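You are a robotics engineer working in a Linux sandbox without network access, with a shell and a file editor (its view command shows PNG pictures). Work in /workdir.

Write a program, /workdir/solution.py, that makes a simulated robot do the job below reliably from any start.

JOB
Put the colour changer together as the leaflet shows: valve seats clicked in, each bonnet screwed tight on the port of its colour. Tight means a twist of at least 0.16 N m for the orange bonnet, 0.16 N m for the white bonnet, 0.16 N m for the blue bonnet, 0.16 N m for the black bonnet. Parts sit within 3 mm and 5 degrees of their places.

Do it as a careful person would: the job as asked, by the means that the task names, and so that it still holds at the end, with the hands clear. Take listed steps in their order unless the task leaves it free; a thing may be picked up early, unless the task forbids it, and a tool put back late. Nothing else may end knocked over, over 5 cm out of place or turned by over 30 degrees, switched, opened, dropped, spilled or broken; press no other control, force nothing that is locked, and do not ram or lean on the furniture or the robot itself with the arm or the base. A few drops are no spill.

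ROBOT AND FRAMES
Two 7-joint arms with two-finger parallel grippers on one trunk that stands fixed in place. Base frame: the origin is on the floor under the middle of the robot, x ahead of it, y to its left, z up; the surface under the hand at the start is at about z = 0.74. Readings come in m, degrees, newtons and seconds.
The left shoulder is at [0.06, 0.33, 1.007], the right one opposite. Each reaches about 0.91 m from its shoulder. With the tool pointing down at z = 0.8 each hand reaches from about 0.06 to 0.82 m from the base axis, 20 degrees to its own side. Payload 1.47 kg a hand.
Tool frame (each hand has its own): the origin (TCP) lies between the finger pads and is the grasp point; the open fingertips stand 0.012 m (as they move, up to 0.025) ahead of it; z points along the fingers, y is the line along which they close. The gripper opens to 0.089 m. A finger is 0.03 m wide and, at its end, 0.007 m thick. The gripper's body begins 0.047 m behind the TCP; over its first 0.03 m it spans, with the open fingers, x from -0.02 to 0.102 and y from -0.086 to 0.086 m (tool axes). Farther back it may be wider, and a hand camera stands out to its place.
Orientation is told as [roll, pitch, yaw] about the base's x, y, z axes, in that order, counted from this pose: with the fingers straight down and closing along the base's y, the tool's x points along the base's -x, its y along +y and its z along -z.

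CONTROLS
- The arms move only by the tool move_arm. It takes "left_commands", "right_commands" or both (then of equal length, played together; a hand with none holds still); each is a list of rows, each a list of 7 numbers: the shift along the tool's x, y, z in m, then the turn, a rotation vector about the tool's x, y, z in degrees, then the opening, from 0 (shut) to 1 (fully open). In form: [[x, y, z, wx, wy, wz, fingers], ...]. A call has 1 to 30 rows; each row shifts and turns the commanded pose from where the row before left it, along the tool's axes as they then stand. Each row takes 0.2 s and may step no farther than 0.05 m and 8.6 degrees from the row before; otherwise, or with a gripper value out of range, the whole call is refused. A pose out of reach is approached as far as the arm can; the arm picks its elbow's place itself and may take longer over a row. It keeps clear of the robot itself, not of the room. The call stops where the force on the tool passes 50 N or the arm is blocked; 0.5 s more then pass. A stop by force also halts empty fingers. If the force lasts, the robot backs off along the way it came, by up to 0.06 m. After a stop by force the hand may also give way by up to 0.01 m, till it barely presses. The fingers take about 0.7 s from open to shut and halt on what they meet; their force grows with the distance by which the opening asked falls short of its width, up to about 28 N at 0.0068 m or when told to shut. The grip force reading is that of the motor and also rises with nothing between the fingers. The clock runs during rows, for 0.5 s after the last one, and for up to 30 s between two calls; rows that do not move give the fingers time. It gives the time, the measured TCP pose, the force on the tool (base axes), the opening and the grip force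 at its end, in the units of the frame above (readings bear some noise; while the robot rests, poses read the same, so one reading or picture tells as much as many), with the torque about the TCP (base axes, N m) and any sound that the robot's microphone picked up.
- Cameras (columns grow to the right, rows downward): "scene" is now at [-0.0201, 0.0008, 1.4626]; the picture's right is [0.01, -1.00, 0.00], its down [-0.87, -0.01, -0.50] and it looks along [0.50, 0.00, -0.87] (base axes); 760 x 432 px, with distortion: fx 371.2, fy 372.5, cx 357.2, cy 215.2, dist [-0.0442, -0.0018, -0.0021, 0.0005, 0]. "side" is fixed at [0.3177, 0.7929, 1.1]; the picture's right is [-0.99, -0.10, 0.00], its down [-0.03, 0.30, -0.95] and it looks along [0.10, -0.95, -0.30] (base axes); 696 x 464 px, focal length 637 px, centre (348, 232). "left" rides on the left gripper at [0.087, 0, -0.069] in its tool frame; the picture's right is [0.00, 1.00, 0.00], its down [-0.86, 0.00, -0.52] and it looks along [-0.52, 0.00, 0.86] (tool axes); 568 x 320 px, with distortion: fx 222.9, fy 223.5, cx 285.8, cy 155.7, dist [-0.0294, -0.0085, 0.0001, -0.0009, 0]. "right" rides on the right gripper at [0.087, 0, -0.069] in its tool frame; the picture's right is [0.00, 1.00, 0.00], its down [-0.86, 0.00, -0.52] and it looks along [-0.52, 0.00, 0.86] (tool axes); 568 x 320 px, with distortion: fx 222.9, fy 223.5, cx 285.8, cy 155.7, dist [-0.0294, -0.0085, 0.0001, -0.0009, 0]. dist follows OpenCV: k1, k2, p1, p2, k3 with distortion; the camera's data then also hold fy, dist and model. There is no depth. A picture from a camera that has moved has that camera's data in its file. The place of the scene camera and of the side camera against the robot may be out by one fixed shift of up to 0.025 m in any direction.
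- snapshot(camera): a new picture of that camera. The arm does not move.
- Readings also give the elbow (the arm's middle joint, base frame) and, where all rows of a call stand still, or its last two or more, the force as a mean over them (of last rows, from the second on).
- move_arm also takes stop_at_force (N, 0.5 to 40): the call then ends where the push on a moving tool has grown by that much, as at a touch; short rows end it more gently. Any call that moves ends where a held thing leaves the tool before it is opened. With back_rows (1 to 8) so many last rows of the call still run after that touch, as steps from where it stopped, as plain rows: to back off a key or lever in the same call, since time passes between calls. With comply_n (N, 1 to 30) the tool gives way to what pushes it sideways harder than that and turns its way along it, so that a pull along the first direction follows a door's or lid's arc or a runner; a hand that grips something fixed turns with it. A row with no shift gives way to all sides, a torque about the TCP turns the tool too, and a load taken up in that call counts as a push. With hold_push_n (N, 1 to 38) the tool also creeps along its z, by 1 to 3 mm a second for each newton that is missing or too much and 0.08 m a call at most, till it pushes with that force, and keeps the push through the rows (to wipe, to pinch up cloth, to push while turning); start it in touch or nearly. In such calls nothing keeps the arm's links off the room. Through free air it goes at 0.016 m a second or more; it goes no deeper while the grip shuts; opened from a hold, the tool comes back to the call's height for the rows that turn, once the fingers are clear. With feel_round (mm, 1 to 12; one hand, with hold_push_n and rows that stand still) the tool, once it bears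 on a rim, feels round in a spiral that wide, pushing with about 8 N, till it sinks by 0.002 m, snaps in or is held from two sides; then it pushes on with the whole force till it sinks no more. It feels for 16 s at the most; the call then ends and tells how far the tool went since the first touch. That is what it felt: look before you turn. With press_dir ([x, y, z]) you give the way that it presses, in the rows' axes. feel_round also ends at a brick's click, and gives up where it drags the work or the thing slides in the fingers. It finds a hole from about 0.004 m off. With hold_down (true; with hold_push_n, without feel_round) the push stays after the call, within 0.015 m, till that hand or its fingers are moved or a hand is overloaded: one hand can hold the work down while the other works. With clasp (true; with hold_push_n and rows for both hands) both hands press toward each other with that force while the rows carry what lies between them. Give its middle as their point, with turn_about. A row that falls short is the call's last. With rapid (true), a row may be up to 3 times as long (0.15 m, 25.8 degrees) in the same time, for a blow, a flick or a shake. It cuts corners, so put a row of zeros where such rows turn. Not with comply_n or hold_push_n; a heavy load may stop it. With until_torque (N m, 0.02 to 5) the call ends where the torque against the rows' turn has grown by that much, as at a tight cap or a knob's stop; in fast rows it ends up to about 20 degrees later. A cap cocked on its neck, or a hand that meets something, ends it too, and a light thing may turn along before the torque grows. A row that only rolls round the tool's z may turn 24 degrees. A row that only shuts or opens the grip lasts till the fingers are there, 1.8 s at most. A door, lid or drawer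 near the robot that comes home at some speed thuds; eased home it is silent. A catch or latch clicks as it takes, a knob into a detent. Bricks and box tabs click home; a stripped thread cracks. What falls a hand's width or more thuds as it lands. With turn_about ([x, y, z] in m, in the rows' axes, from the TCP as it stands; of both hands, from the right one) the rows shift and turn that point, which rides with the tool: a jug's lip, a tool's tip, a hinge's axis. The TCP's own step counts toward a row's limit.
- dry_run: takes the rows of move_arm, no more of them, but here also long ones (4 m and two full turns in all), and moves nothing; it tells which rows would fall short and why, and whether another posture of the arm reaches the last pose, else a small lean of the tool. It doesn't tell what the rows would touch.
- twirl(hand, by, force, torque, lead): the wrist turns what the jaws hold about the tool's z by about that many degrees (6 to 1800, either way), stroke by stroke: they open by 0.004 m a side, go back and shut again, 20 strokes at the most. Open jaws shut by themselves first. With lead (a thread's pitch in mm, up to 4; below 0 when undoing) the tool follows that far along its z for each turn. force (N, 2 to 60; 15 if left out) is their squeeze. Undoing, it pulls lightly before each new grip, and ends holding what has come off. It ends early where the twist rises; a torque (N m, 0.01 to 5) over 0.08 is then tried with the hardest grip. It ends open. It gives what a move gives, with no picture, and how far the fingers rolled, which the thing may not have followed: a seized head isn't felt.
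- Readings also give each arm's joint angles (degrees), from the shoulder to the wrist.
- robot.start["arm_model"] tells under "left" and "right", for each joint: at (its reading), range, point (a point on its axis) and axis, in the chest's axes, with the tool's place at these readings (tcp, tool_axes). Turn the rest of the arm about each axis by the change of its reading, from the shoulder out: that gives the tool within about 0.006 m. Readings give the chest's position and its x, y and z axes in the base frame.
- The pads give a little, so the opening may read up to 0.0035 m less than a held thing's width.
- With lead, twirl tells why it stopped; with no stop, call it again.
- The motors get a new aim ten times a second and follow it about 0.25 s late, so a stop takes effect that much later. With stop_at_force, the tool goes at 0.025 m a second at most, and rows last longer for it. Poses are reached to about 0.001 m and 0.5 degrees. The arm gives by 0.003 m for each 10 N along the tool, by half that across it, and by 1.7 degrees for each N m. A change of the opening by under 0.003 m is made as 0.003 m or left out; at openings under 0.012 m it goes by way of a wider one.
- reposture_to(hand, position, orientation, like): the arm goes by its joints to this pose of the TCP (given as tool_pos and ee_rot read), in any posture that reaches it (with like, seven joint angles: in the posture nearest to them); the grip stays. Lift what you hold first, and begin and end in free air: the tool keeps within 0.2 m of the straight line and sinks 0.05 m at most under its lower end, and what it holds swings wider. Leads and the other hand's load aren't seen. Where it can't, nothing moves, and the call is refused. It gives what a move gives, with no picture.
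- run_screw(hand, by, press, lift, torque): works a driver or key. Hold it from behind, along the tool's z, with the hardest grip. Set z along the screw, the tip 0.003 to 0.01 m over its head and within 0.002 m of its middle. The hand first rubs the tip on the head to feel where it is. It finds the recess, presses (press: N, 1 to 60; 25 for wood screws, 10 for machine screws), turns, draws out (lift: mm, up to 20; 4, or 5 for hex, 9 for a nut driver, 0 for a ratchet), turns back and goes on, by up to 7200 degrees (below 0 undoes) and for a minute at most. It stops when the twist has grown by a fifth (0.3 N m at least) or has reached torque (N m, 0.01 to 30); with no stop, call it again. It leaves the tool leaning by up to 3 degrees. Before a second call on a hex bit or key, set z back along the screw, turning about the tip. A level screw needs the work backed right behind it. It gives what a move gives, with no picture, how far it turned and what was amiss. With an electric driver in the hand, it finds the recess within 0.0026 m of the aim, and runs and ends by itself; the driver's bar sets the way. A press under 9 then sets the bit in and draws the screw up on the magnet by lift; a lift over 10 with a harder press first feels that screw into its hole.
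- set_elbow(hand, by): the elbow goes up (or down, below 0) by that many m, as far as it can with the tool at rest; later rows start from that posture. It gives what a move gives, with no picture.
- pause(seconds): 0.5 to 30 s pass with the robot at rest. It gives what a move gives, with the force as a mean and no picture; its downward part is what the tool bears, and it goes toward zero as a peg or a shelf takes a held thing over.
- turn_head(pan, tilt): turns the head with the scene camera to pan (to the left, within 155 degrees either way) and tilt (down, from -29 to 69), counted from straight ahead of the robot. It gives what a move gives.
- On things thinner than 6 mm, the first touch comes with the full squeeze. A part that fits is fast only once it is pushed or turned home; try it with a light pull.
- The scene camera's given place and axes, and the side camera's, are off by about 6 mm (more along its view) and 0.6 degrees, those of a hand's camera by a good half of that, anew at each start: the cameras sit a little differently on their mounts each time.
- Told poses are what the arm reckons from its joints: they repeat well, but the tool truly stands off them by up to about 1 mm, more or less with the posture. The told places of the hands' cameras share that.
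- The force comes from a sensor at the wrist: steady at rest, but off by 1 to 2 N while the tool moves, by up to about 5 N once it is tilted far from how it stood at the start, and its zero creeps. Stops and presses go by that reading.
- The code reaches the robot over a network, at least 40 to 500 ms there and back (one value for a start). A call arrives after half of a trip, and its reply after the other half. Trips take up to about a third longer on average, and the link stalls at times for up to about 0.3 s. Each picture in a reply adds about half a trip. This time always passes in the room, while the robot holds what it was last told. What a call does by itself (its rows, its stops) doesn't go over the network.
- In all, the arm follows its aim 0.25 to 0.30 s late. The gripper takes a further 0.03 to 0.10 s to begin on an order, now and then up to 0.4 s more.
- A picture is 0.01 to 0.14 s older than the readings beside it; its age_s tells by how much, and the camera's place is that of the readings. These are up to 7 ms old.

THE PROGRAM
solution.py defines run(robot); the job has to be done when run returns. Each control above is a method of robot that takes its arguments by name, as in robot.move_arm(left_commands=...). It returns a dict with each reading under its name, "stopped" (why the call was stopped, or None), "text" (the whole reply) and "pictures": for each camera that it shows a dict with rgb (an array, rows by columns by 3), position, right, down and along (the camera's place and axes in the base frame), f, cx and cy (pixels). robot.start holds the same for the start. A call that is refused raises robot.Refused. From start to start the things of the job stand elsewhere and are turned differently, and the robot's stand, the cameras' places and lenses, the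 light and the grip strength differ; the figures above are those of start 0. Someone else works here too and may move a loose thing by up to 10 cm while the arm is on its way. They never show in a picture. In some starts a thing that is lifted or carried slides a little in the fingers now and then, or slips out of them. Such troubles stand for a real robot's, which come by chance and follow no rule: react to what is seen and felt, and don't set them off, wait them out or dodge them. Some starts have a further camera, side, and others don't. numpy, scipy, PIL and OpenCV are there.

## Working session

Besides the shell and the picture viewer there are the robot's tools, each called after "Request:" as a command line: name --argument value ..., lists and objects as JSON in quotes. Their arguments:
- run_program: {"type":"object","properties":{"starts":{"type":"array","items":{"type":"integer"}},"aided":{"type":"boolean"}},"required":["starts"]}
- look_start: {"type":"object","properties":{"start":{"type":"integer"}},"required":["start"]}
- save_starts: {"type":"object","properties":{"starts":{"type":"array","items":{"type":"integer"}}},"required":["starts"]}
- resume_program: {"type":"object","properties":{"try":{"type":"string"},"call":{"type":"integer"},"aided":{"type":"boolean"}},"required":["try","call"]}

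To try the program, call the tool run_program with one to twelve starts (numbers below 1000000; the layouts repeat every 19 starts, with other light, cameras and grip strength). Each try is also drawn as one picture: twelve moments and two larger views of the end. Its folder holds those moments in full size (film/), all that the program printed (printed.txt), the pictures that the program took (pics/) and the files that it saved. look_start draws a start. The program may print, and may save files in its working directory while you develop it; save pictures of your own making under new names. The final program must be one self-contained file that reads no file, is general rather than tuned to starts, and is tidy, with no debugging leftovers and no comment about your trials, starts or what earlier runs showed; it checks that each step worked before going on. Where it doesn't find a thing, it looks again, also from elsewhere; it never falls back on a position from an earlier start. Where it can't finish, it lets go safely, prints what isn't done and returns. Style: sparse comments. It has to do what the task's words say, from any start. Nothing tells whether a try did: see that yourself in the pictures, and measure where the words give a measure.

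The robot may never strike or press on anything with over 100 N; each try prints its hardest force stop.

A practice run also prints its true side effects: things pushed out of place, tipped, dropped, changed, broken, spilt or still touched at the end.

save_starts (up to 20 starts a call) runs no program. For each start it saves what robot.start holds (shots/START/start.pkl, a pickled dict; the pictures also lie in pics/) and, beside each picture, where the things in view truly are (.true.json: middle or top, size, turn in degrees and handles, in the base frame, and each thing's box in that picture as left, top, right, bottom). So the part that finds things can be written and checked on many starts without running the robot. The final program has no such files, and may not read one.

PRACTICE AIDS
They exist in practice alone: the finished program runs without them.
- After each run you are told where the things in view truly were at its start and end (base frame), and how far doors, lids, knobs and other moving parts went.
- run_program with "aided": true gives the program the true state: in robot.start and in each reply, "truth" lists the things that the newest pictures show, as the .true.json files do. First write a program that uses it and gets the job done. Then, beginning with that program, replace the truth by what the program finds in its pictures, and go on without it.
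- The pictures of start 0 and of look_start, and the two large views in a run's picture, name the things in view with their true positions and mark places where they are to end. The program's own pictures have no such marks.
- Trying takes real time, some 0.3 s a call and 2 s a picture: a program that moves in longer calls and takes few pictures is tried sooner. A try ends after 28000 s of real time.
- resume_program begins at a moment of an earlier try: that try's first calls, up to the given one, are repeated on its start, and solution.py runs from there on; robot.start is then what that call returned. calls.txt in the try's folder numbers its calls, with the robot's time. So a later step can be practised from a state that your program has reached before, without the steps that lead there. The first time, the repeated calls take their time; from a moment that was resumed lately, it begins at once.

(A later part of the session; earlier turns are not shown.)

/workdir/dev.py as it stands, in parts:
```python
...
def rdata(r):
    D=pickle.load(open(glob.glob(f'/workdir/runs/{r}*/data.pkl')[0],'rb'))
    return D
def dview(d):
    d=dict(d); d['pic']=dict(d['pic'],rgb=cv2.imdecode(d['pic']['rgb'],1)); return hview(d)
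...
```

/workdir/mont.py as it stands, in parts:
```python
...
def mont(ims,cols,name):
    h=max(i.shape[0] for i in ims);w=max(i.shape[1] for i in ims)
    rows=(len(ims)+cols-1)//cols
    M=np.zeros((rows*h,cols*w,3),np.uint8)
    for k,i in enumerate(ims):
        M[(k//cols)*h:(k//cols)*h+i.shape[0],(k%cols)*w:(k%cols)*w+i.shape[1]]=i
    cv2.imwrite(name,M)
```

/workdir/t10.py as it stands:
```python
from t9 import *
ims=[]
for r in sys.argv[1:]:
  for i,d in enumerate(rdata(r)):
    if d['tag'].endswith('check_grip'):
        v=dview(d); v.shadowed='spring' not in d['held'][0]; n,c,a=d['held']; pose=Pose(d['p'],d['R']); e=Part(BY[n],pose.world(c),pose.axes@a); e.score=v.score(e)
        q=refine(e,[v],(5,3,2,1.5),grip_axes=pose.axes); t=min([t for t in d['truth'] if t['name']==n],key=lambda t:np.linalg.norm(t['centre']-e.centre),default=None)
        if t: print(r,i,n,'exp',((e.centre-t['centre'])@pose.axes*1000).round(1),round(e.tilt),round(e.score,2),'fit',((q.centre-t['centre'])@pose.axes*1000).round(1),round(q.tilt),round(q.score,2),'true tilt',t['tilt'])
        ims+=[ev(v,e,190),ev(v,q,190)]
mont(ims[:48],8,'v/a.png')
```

```bash
cd /workdir; cp solution.py sol_019.py; grep -v PIC runs/019_start2/log.txt | cut -c1-215 | awk '/DONE paint/{f=1} f' | head -70
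```

```text
360 fit DONE paint strainer black
370 examine <orange bonnet [312.7 125.2 757.3] t91 s0.66 err [-0.3  0.2  0.3] tilt 91/90>
370 prepare <move right sl55 L0 op46 port0 short0 c1.2 roll 199>222 put[355.3 248.9 789.3] <orange bonnet [312.7 125.2 757.3] t91 s0.66 err [-0.3  0.2  0.3] tilt 91/90>>
382   pick r stop_=5 [315.1 145.1 770.9] F [-1.  -0.6 -0.2] tz 0.08 w 0.046  
385 forget <orange bonnet [312.7 125.2 757.3] t91 s0.66 err [-0.3  0.2  0.3] tilt 91/90>pick
386 check_grip <orange bonnet [312.6 125.8 773.2] t91 s0.00 err [-0.4  0.8  0.2] tilt 91/90>
392   set_down r stop_=3 [356.1 247.9 789.7] F [ 0.3 -0.4  0.5] tz 0.04 w 0.0348  10 :  
396 REPOSTURE right
399 prepare <move right sl0 L0 op46 port1 short0 c0.3 roll 221>225 put[537.6 153.6 853.4] <orange bonnet [351.4 263.  769.4] t0 s0.68 err [-0.6  1.  -0.6] tilt 0/0>>
407   pick r stop_=5 [351.4 263.3 805.9] F [ 0.1 -0.4  0. ] tz 0.0 w 0.0464  
408 forget <orange bonnet [351.4 263.  769.4] t0 s0.68 err [-0.6  1.  -0.6] tilt 0/0>pick
411 check_grip <orange bonnet [462.1 152.4 817.1] t0 s0.00 err [-0.9  1.4  0.1] tilt 0/0>
420   enter r stop_=4 [537.7 154.3 858.9] F [ 0.2 -0.2  0.3] tz 0.0 w 0.0348  22 :  
420 enter 0.0055
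436   screw_on r until=0.1 [537.6 153.6 858.5] F [-1.  -5.1  4.2] tz 0.02 w 0.0344  
456   screw_on r until=0.1 [537.2 154.9 857.3] F [ 1.1 -1.4  2.5] tz 0.02 w 0.0344  
478   screw_on r until=0.1 [537.8 153.4 855.4] F [-1.  -5.   2.9] tz 0.01 w 0.0344  
497   screw_on r until=0.1 [537.5 153.9 855. ] F [ 0.4 -1.   0.7] tz -0.14 w 0.0344  27 : the torque grew by the amount asked 
512   feel_top r stop_=3 [537.2 153.5 871. ] F [ 0.1 -1.1  0.1] tz -0.01 w 0.0  13 :  
514 feel_top -0.0003
514 fit DONE orange bonnet orange
523 examine <white bonnet [454.7 243.1 757.6] t90 s0.42 err [-0.3  1.1  0.6] tilt 90/90>
523 prepare <move right sl-70 L0 op46 port0 short4 c2.2 roll 269>122 put[431.8 262.  775. ] <white bonnet [454.7 243.1 757.6] t90 s0.42 err [-0.3  1.1  0.6] tilt 90/90>>
532   pick r stop_=5 [467.6 233.3 770.5] F [ 0.7 -0.6 -0.2] tz -0.02 w 0.0456  
533 forget <white bonnet [454.7 243.1 757.6] t90 s0.42 err [-0.3  1.1  0.6] tilt 90/90>pick
534 check_grip <white bonnet [454.3 243.1 772.3] t90 s0.00 err [-0.7  0.1  0.3] tilt 90/90>
544   set_down r stop_=3 [431.6 262.1 775. ] F [ 0.5 -0.6 -1.1] tz 0.02 w 0.0348  
554 examine <white bonnet [445.9 267.6 757.5] t90 s0.40 err [-0.1  0.6  0.5] tilt 90/89>
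554 prepare <move right sl55 L0 op46 port0 short0 c1.0 roll 301>183 put[441.  250.3 801.3] <white bonnet [445.9 267.6 757.5] t90 s0.40 err [-0.1  0.6  0.5] tilt 90/89>>
563   pick r stop_=5 [414.4 267.3 771.2] F [ 0.  -0.3  0.5] tz 0.01 w 0.046  
564 forget <white bonnet [445.9 267.6 757.5] t90 s0.40 err [-0.1  0.6  0.5] tilt 90/89>pick
565 check_grip <white bonnet [445.7 267.1 771.4] t90 s0.00 err [-0.3  0.1  0.4] tilt 90/89>
579   set_down r stop_=3 [440.9 250.2 800.6] F [ 0.7 -0.5  0.3] tz 0.09 w 0.0348  11 :  
592 prepare <move left sl0 L0 op46 port1 short0 c0.1 roll 160>162 put[538.2  90.6 853.4] <white bonnet [447.8 264.5 769.2] t0 s0.31 err [-0.2 -0.5 -0.8] tilt 0/0>>
599   pick l stop_=5 [448.1 264.6 804.8] F [ 0.3 -0.3  0.1] tz 0.01 w 0.0464  
612 examine None
612 forget <white bonnet [447.8 264.5 769.2] t0 s0.31 err [-20.2  49.5  -0.8] tilt 0/0>prepare/locate
619 detect <white bonnet [467.8 214.1 769.4] t0 s0.47 err [-0.2 -0.9 -0.6] tilt 0/0>
622 prepare <move left sl0 L0 op46 port1 short0 c0.1 roll 121>117 put[538.2  90.6 853.4] <white bonnet [467.2 214.6 769. ] t0 s0.35 err [-0.8 -0.4 -1. ] tilt 0/0>>
626   pick l stop_=5 [467.7 215.  804.3] F [-0.4 -0.5  0.1] tz 0.01 w 0.046  
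629 forget <white bonnet [467.2 214.6 769. ] t0 s0.35 err [-0.8 -0.4 -1. ] tilt 0/0>pick
632 check_grip <white bonnet [463.1  90.5 824.3] t0 s0.00 err [0.1 0.5 0.3] tilt 0/1>
641   enter l stop_=4 [537.9  91.  858.6] F [-0.2 -0.6  0.1] tz 0.02 w 0.0348  19 :  
641 enter 0.0052
657   screw_on l until=0.1 [537.5  90.8 857.4] F [-0.6  0.7  3.8] tz 0.05 w 0.0348  
677   screw_on l until=0.1 [537.6  90.7 856.7] F [-0.8  0.8  4.2] tz 0.04 w 0.0348  
698   screw_on l until=0.1 [538.3  91.3 854.7] F [1.5 2.3 1.7] tz 0.04 w 0.0348  
721   screw_on l until=0.1 [537.7  90.7 854.3] F [0.3 0.  0.7] tz -0.12 w 0.0348  27 : the torque grew by the amount asked 
733   feel_top l stop_=3 [538.9  90.4 871.7] F [ 0.  -0.5  0.5] tz 0.02 w 0.0  12 :  
734 feel_top 0.0004
734 fit DONE white bonnet white
744 examine <blue bonnet [423.1  63.7 757.4] t90 s0.40 err [ 0.1 -0.3  0.4] tilt 90/90>
744 prepare <move left sl-90 L0 op46 port0 short0 c1.8 roll 61>219 put[399.3  58.  771.9] <blue bonnet [423.1  63.7 757.4] t90 s0.40 err [ 0.1 -0.3  0.4] tilt 90/90>>
757   pick l stop_=5 [444.4  75.  771.3] F [-0.3 -0.3 -0.1] tz 0.01 w 0.046  
759 forget <blue bonnet [423.1  63.7 757.4] t90 s0.40 err [ 0.1 -0.3  0.4] tilt 90/90>pick
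760 check_grip <blue bonnet [423.1  63.7 772.5] t90 s0.00 err [ 0.1 -0.3 -0.5] tilt 90/90>
770   set_down l stop_=3 [399.4  57.5 771.2] F [-0.1 -0.4  0.1] tz 0.01 w 0.0348  9 :  
780 examine <blue bonnet [425.8  54.8 757.1] t90 s0.47 err [ 1.8 -0.2 -0.9] tilt 90/90>
780 prepare <move left sl55 L0 op46 port0 short0 c1.5 roll 39>125 put[423.8  71.6 801.3] <blue bonnet [425.8  54.8 757.1] t90 s0.47 err [ 1.8 -0.2 -0.9] tilt 90/90>>
788   pick l stop_=5 [394.3  54.8 771.2] F [-0.1 -0.5  0. ] tz 0.0 w 0.0464  
790 forget <blue bonnet [425.8  54.8 757.1] t90 s0.47 err [ 1.8 -0.2 -0.9] tilt 90/90>pick
790 check_grip <blue bonnet [425.6  55.  772.1] t90 s0.00 err [ 0.6  0.  -0.9] tilt 90/90>
799   set_down l stop_=3 [424.   71.3 799.9] F [-0.4  0.   0.8] tz 0.14 w 0.0344  10 :  
805 prepare <move left sl0 L0 op46 port1 short0 c0.1 roll 127>122 put[538.1  28.6 853.4] <blue bonnet [423.7  56.9 769.2] t0 s0.47 err [ 0.7 -1.1 -0.8] tilt 0/0>>
811   pick l stop_=5 [423.2  57.4 804.2] F [-0.2 -0.6  0. ] tz 0.01 w 0.046  
814 forget <blue bonnet [423.7  56.9 769.2] t0 s0.47 err [ 0.7 -1.1 -0.8] tilt 0/0>pick
816 check_grip <blue bonnet [463.8  29.7 783.7] t0 s0.00 err [-0.2 -1.3 -0.3] tilt 0/1>
816 DRY left hand would fall short: row 5 (row 5: joint 6 at its end (1 is at the shoulder); short by 0.011 m and 0.0 degrees; another posture of the arm reaches the last pose)
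818 REPOSTURE left
818 REF it found no way there; nothing moved
```

View /workdir/runs/019_start2/film.png

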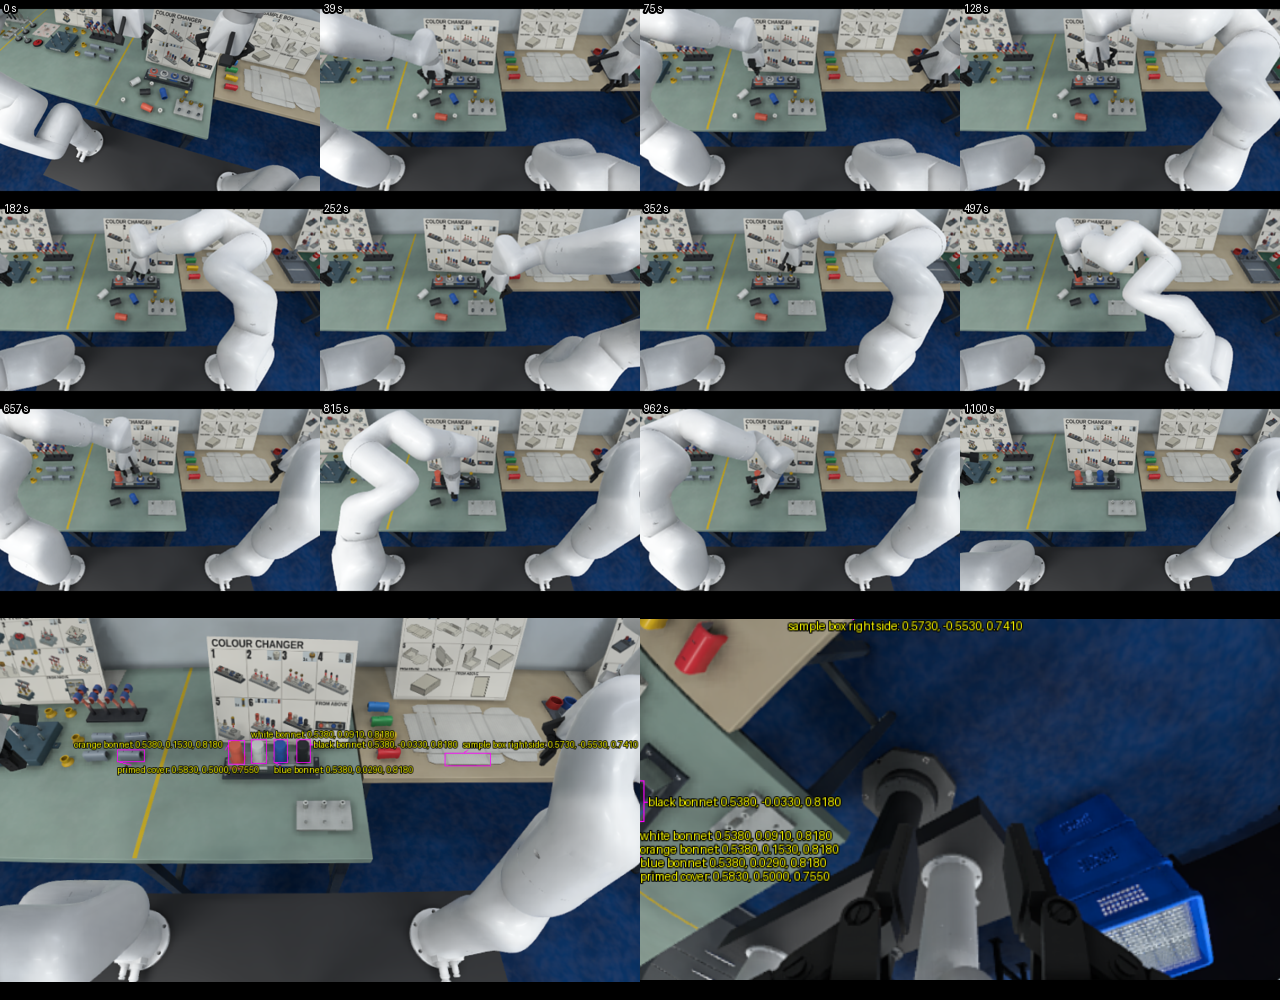

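```bash
cd /workdir; cat > t11.py <<'EOF'
from t9 import *
D=rdata(sys.argv[1]); ims=[]
for i in map(int,sys.argv[2:]):
    d=D[i]; v=dview(d); im=v.rgb[...,::-1].copy(); cv2.putText(im,f"{i} t{d['t']:.0f} {d['tag'][-40:]}",(2,12),0,.45,(0,0,255)); ims.append(im)
mont(ims,3 if len(ims)>4 else 2,'v/a.png')
EOF
grep PIC runs/018_start0/log.txt | sed -n 15,18p;  grep PIC runs/018_start0/log.txt | sed -n 41,46p; python3 t11.py 018 15 16 41 45; grep -v PIC runs/019_start0/log.txt | cut -c1-215 | grep -B4 -A14 "DONE piston needle white" | tail -15
```

```text
193 PIC14 put_in/enter/check_grip
244 PIC15 prepare/find/look_for/look
253 PIC16 prepare/find/look_for/look
260 PIC17 prepare/find/survey
435 PIC40 put_in/enter/check_grip
462 PIC41 prepare/locate/examine/look
471 PIC42 prepare/locate/examine/look
474 PIC43 prepare/find/look_for/look
482 PIC44 prepare/find/look_for/look
496 PIC45 prepare/find/look_for/locate/examine/look
227 fit DONE piston needle white
231 prepare <move right sl0 L0 op34 port1 short0 c1.8 roll 284>284 put[487.5 -70.4 838.5] <piston needle [ 343.2 -246.9  771.9] t0 s0.53 err [ 0.2  0.1 -0.1] tilt 0/0>>
239   pick r stop_=5 [ 343.2 -246.8  800.7] F [ 0.5 -0.2  0.1] tz 0.01 w 0.0338  
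240 forget <piston needle [ 343.2 -246.9  771.9] t0 s0.53 err [ 0.2  0.1 -0.1] tilt 0/0>pick
242   pick r [ 343.1 -247.4  835.1] F [ 0.6 -0.1 -0.1] tz 0.01 w 0.0  4 : the held thing left the tool 
250 detect <piston needle [ 343.6 -246.2  771.8] t0 s0.39 err [-0.4  0.8 -0.2] tilt 0/0> <piston needle [343.5 286.  749.5] t65 s0.32 err [-144.5  233.   -60.5] tilt 65/0>
256 prepare <move right sl0 L0 op34 port1 short0 c1.9 roll 44>44 put[487.5 -70.4 838.5] <piston needle [ 343.7 -246.3  771.7] t0 s0.39 err [-0.3  0.7 -0.3] tilt 0/0>>
261   pick r stop_=5 [ 343.2 -246.4  799.6] F [ 0.6 -0.1  0.2] tz 0.01 w 0.0335  
263 forget <piston needle [ 343.7 -246.3  771.7] t0 s0.39 err [-0.3  0.7 -0.3] tilt 0/0>pick
267 check_grip <piston needle [412.6 -70.7 805.7] t0 s0.00 err [-0.4  1.3 -0.3] tilt 0/1>
274   enter r stop_=4 [487.4 -70.8 837.9] F [ 0.  -0.8  2.7] tz 0.0 w 0.0223  
274 enter -0.0006
277 fit DONE piston needle blue
279 REPOSTURE right
284 prepare <move right sl0 L0 op26 port1 short0 c2.3 roll 187>183 put[487.1  53.6 857.5] <valve spring [ 289.1 -149.7  759.6] t0 s0.49 err [ 0.1  0.3 -0.4] tilt 0/0>>
```

View /workdir/v/a.png

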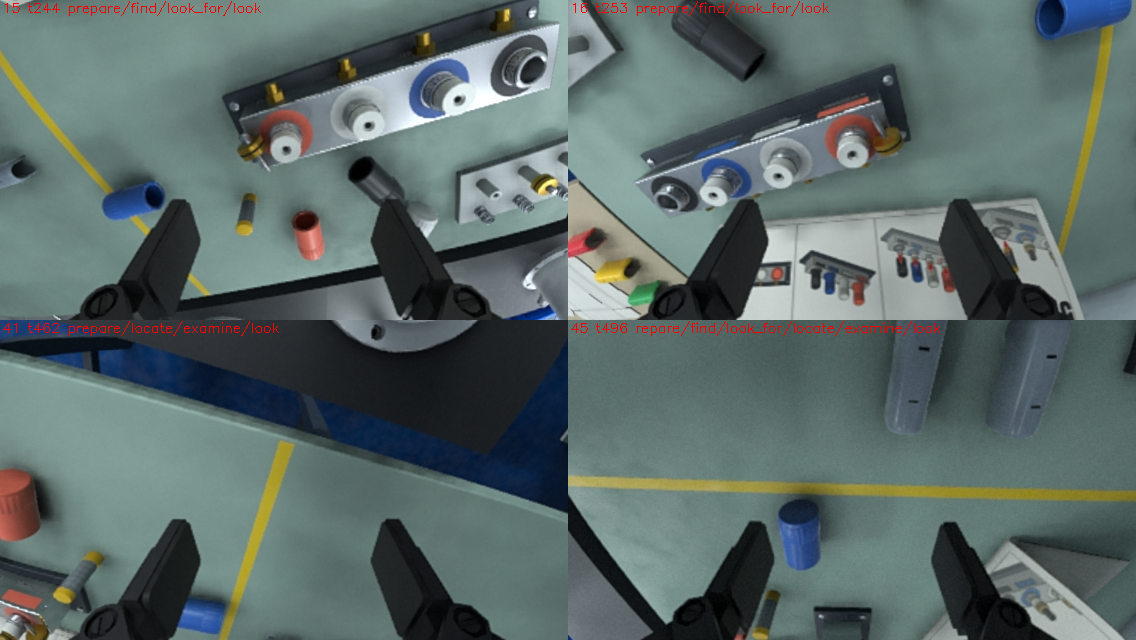

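```bash
cd /workdir; grep -h "torque grew" runs/019*/log.txt | cut -c1-110; grep -h "^[0-9]* enter\|^[0-9]* feel_top" runs/019_start5/log.txt | awk '{printf "%s %s; ",$2,$3*1000}'; echo; grep -h "hold_" runs/019*/log.txt | cut -c1-170; grep -h "DRY\|REF\|EXC" runs/019*/log.txt | cut -c1-200; python3 t10.py 019_start0 019_start2 019_start5 | cut -c11-
```

```text
570   screw_on l until=0.1 [487.4  52.3 855.1] F [0. 0. 1.] tz -0.13 w 0.0349  26 : the torque grew by the amo
727   screw_on l until=0.1 [488.   -9.  853.9] F [-0.8  1.9  0. ] tz -0.17 w 0.0346  27 : the torque grew by t
894   screw_on l until=0.1 [487.4 -71.4 853.5] F [ 0.3 -0.5  0.9] tz -0.13 w 0.0346  26 : the torque grew by t
1065   screw_on l until=0.1 [ 486.  -134.2  853.7] F [0.4 0.  0.5] tz -0.13 w 0.0346  26 : the torque grew by 
497   screw_on r until=0.1 [537.5 153.9 855. ] F [ 0.4 -1.   0.7] tz -0.14 w 0.0344  27 : the torque grew by t
721   screw_on l until=0.1 [537.7  90.7 854.3] F [0.3 0.  0.7] tz -0.12 w 0.0348  27 : the torque grew by the 
933   screw_on l until=0.1 [538.5  29.5 853. ] F [-0.1 -1.3  0.7] tz -0.14 w 0.0344  27 : the torque grew by t
1078   screw_on l until=0.1 [537.9 -32.9 854.6] F [ 0.7 -0.2  0.3] tz -0.15 w 0.0344  26 : the torque grew by 
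493   screw_on l until=0.1 [588.2 103.3 853.5] F [0.3 0.5 0.4] tz -0.16 w 0.0343  27 : the torque grew by the 
640   screw_on l until=0.1 [587.7  40.8 854.2] F [-0.7 -1.2  0.5] tz -0.14 w 0.0348  26 : the torque grew by t
832   screw_on l until=0.1 [588.5 -20.4 853.4] F [-0.9 -0.3  0.7] tz -0.15 w 0.0348  27 : the torque grew by t
980   screw_on l until=0.1 [588.3 -82.7 853.7] F [0.6 0.5 0.8] tz -0.13 w 0.0343  26 : the torque grew by the 
enter 1.5; feel_top 0.1; enter 1.4; feel_top 0.3; enter 1.2; feel_top 0.1; enter 1.3; enter -0.1; enter -0.4; enter 1; enter -0.2; enter 0; enter -0.2; enter 4.4; feel_top 0.5; enter 4.9; feel_top 0.3; enter 4.4; feel_top 0.5; enter 4.4; feel_top 0.4; 
88   feel_top r hold_=36 [487.8  53.4 836.8] F [-14.1 -14.3  36.7] tz 0.01 w 0.0  snap
128   feel_top r hold_=36 [487.8  -7.  836.7] F [-12.1 -10.5  36.7] tz -0.03 w 0.0  snap
168   feel_top r hold_=36 [487.6 -69.8 836.6] F [-15.5  -8.2  36.3] tz 0.0 w 0.0  snap
82   feel_top l hold_=36 [538.5 151.3 836.5] F [-17.3   6.5  35.8] tz 0.05 w 0.0  snap
118   feel_top l hold_=36 [538.7  90.3 836.3] F [-15.9   8.8  36. ] tz 0.03 w 0.0  snap
182   enter r hold_=8 feel_=5 [536.6  28.5 830.4] F [0.6 0.  0.3] tz 0.0 w 0.022  10 : it sank    since the first touch=[-0.0011, -0.001, 0.0003]
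197   feel_top r hold_=36 [538.7  31.7 835.8] F [-16.4 -11.4  36.2] tz 0.01 w 0.0  snap
856   enter l hold_=8 feel_=5 [538.1  28.5 857.6] F [-1.5 -0.1  0.7] tz 0.01 w 0.0344  10 : it sank    since the first touch=[-0.0004, 0.0001, -0.0051]
86   enter l hold_=8 feel_=5 [588.2 103.5 830.5] F [-0.4  0.3  0.8] tz 0.0 w 0.0227  10 : it sank    since the first touch=[-0.0008, 0.0, -0.009]
102   feel_top l hold_=36 [589.4 103.  836.4] F [-15.8   8.3  34.5] tz 0.03 w 0.0  snap
137   feel_top l hold_=36 [590.2  41.3 836.6] F [-16.   10.9  36.1] tz 0.01 w 0.0  snap
162   enter l hold_=8 feel_=5 [588.3 -20.2 830.2] F [-0.2  0.4  1. ] tz 0.0 w 0.0227  10 : it sank    since the first touch=[-0.0002, 0.0006, -0.0091]
175   feel_top l hold_=36 [588.9 -21.  836.4] F [-14.8  12.1  35.9] tz -0.04 w 0.0  snap
816 DRY left hand would fall short: row 5 (row 5: joint 6 at its end (1 is at the shoulder); short by 0.011 m and 0.0 degrees; another posture of the arm reaches the last pose)
818 REF it found no way there; nothing moved
818 DRY left hand would fall short: row 4 (row 4: joint 6 at its end (1 is at the shoulder); short by 0.016 m and 0.0 degrees; another posture of the arm reaches the last pose)
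818 EXC enter Setback("the left arm can't get there")
 8 valve seat exp [ 0.6  0.1 -1.1] 0 0.31 fit [ 0.1  0.2 -1.1] 1 0.32 true tilt 1
 10 valve seat exp [0.4 0.4 0.5] 0 0.31 fit [0.4 0.5 0.2] 1 0.31 true tilt 0
 12 valve seat exp [1.1 0.6 0.4] 0 0.26 fit [ 0.2  0.5 -0.4] 0 0.3 true tilt 0
 14 piston needle exp [ 0.4 -0.1 -0.5] 0 0.34 fit [ 0.6 -0.5 -1. ] 0 0.35 true tilt 0
 16 piston needle exp [0.5 0.7 0.1] 0 0.34 fit [ 0.7  0.6 -0.5] 1 0.36 true tilt 0
 21 piston needle exp [-1.2  0.7  0.3] 0 0.32 fit [-1.1  0.3 -0.4] 1 0.31 true tilt 1
 23 valve spring exp [-0.5 -0.1 -0.6] 0 0.35 fit [-1.5  0.2 -0.3] 3 0.42 true tilt 1
 31 valve spring exp [1.  0.2 0.6] 0 0.13 fit [ 0.  -0.   0.2] 1 0.22 true tilt 1
 33 valve spring exp [-0.4  0.5  1. ] 0 0.18 fit [-0.9  0.2  0.9] 1 0.22 true tilt 1
 35 paint strainer exp [0.6 0.8 1.5] 0 0.34 fit [-0.4  0.2  1.5] 0 0.34 true tilt 0
 38 orange bonnet exp [-0.   0.2 -0.1] 90 0.29 fit [0.2 0.1 0.3] 91 0.3 true tilt 90
 40 orange bonnet exp [ 0.2 -0.3 -0. ] 0 0.34 fit [-0.5 -0.1  0.6] 2 0.36 true tilt 1
 43 white bonnet exp [0.2 1.  0.4] 90 0.23 fit [-0.6  0.4  0.6] 90 0.25 true tilt 90
 45 white bonnet exp [-0.9  0.1 -0.1] 0 0.2 fit [-0.8 -0.5  0.8] 1 0.26 true tilt 1
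 48 blue bonnet exp [ 0.6 -0.3  0.3] 90 0.22 fit [-2.6 -0.6  1.7] 90 0.36 true tilt 90
 50 blue bonnet exp [1.7 0.7 0.4] 0 0.25 fit [-1.  -0.1  1.1] 2 0.36 true tilt 0
 53 black bonnet exp [ 0.9 -0.1  1.2] 90 0.28 fit [ 0.5 -0.2  0.7] 91 0.31 true tilt 90
 55 black bonnet exp [1.9 0.1 1.4] 0 0.24 fit [ 1.  -0.   0.2] 2 0.33 true tilt 0
 10 valve seat exp [ 1.3 -0.   0.3] 0 0.33 fit [-0.6 -0.   1. ] 0 0.35 true tilt 0
 12 valve seat exp [0.1 0.3 1.1] 0 0.27 fit [-0.3 -0.1  0.8] 1 0.29 true tilt 1
 20 valve seat exp [ 1.1 -0.3 -0. ] 0 0.25 fit [-0.2 -0.3  0.1] 1 0.27 true tilt 1
 22 piston needle exp [ 0.1 -0.1  0.9] 0 0.33 fit [-0.6  0.1  0.2] 1 0.35 true tilt 0
 24 piston needle exp [-0.2 -0.6  0.3] 0 0.34 fit [-0.8 -0.2  0.1] 2 0.36 true tilt 0
 26 piston needle exp [-0.3  0.2  0.2] 0 0.33 fit [-0.3  0.2 -0.5] 1 0.33 true tilt 0
 28 valve spring exp [1.4 0.3 0.5] 1 0.17 fit [0.1 0.9 0.4] 3 0.29 true tilt 1
 30 valve spring exp [ 1.9 -0.1  1.2] 0 0.14 fit [0.7 0.3 0.3] 0 0.27 true tilt 0
 32 valve spring exp [ 1.5 -0.5  1.6] 0 0.13 fit [-0.5 -0.4  1.4] 5 0.31 true tilt 0
 34 paint strainer exp [1.1 0.1 0.1] 0 0.34 fit [0.2 0.6 0.5] 1 0.34 true tilt 0
 37 orange bonnet exp [ 0.4 -0.5 -0.6] 91 0.31 fit [ 0.  -0.1  0.6] 89 0.31 true tilt 90
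 39 orange bonnet exp [ 1.4 -0.9 -0.1] 0 0.32 fit [ 1.2 -0.7  0.8] 1 0.31 true tilt 0
 42 white bonnet exp [ 0.7 -0.3 -0. ] 90 0.28 fit [ 0.1 -0.3  0.5] 90 0.27 true tilt 90
 45 white bonnet exp [ 0.   0.1 -0.5] 90 0.22 fit [ 0.2  0.6 -1.1] 90 0.22 true tilt 89
 53 white bonnet exp [-0.5 -0.1 -0.3] 0 0.18 fit [-0.2  0.1  0.1] 1 0.2 true tilt 1
 56 blue bonnet exp [-0.  -0.3  0.5] 90 0.32 fit [-0.1 -0.   0.6] 89 0.33 true tilt 90
 59 blue bonnet exp [0.  0.  1.1] 90 0.27 fit [-0.8 -0.3  0.6] 89 0.32 true tilt 90
 61 blue bonnet exp [1.3 0.2 0.3] 0 0.31 fit [1.1 0.1 0.3] 2 0.32 true tilt 1
 63 blue bonnet exp [0.1 0.6 0.6] 0 0.31 fit [ 0.1 -0.1  1.2] 1 0.33 true tilt 1
 66 black bonnet exp [-1.   0.1  1.1] 91 0.3 fit [-0.8 -0.1  0.8] 90 0.3 true tilt 90
 68 black bonnet exp [ 0.3 -0.1 -0.9] 0 0.31 fit [0.3 0.2 0. ] 1 0.31 true tilt 1
 14 valve seat exp [-0.1  0.  -0. ] 0 0.25 fit [-0.7 -0.1  1.1] 1 0.26 true tilt 0
 16 valve seat exp [ 1.3  0.7 -0.4] 0 0.23 fit [-0.4  0.6 -0.2] 2 0.26 true tilt 0
 18 valve seat exp [-0.1  0.7  0.1] 0 0.26 fit [-0.8  0.7  1.3] 1 0.27 true tilt 0
 20 piston needle exp [ 0.3 -0.1 -1.7] 0 0.35 fit [ 0.1 -0.2 -0.9] 0 0.37 true tilt 1
 22 piston needle exp [ 0.9  0.7 -0. ] 0 0.35 fit [ 0.3  0.3 -0.3] 1 0.37 true tilt 0
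 24 piston needle exp [-0.5  1.6  1.1] 0 0.31 fit [-1.4  0.6  0.2] 4 0.34 true tilt 0
 26 valve spring exp [ 0.5  0.4 -0.2] 0 0.27 fit [-0.4  0.6  1.1] 7 0.43 true tilt 0
 28 valve spring exp [ 2.2 -0.4  0.7] 0 0.13 fit [0.5 0.1 0.4] 4 0.27 true tilt 1
 30 valve spring exp [0.7 0.2 0.7] 0 0.27 fit [0.9 0.5 0.4] 2 0.26 true tilt 1
 32 paint strainer exp [0.4 0.7 0.3] 0 0.37 fit [-0.2  0.6  0.5] 0 0.37 true tilt 1
 35 orange bonnet exp [-0.   0.1  1.7] 90 0.24 fit [-1.1  0.3  1.3] 89 0.31 true tilt 90
 37 orange bonnet exp [0.1 0.2 0.3] 0 0.34 fit [-0.4  0.2  0.9] 1 0.35 true tilt 1
 40 white bonnet exp [-0.9 -0.3  0.6] 90 0.17 fit [-0.6 -0.1  1.2] 89 0.2 true tilt 90
 42 white bonnet exp [ 0.5 -0.1  0.6] 0 0.24 fit [-0.6  0.5  1.2] 2 0.26 true tilt 1
 45 blue bonnet exp [ 0.9 -0.4  0.1] 90 0.3 fit [-0.2 -0.1  0.5] 91 0.34 true tilt 90
 48 blue bonnet exp [0.3 0.4 2.4] 89 0.25 fit [-0.7  0.6  1.7] 91 0.27 true tilt 90
 50 blue bonnet exp [ 1.7 -0.4  0.2] 0 0.3 fit [ 1.5 -0.  -0.2] 1 0.3 true tilt 1
 53 black bonnet exp [0.5 0.7 1.4] 90 0.27 fit [1.3 1.5 0.2] 92 0.29 true tilt 90
 55 black bonnet exp [0.3 0.4 0.7] 0 0.32 fit [-0.4  0.2  0.7] 1 0.34 true tilt 1
```

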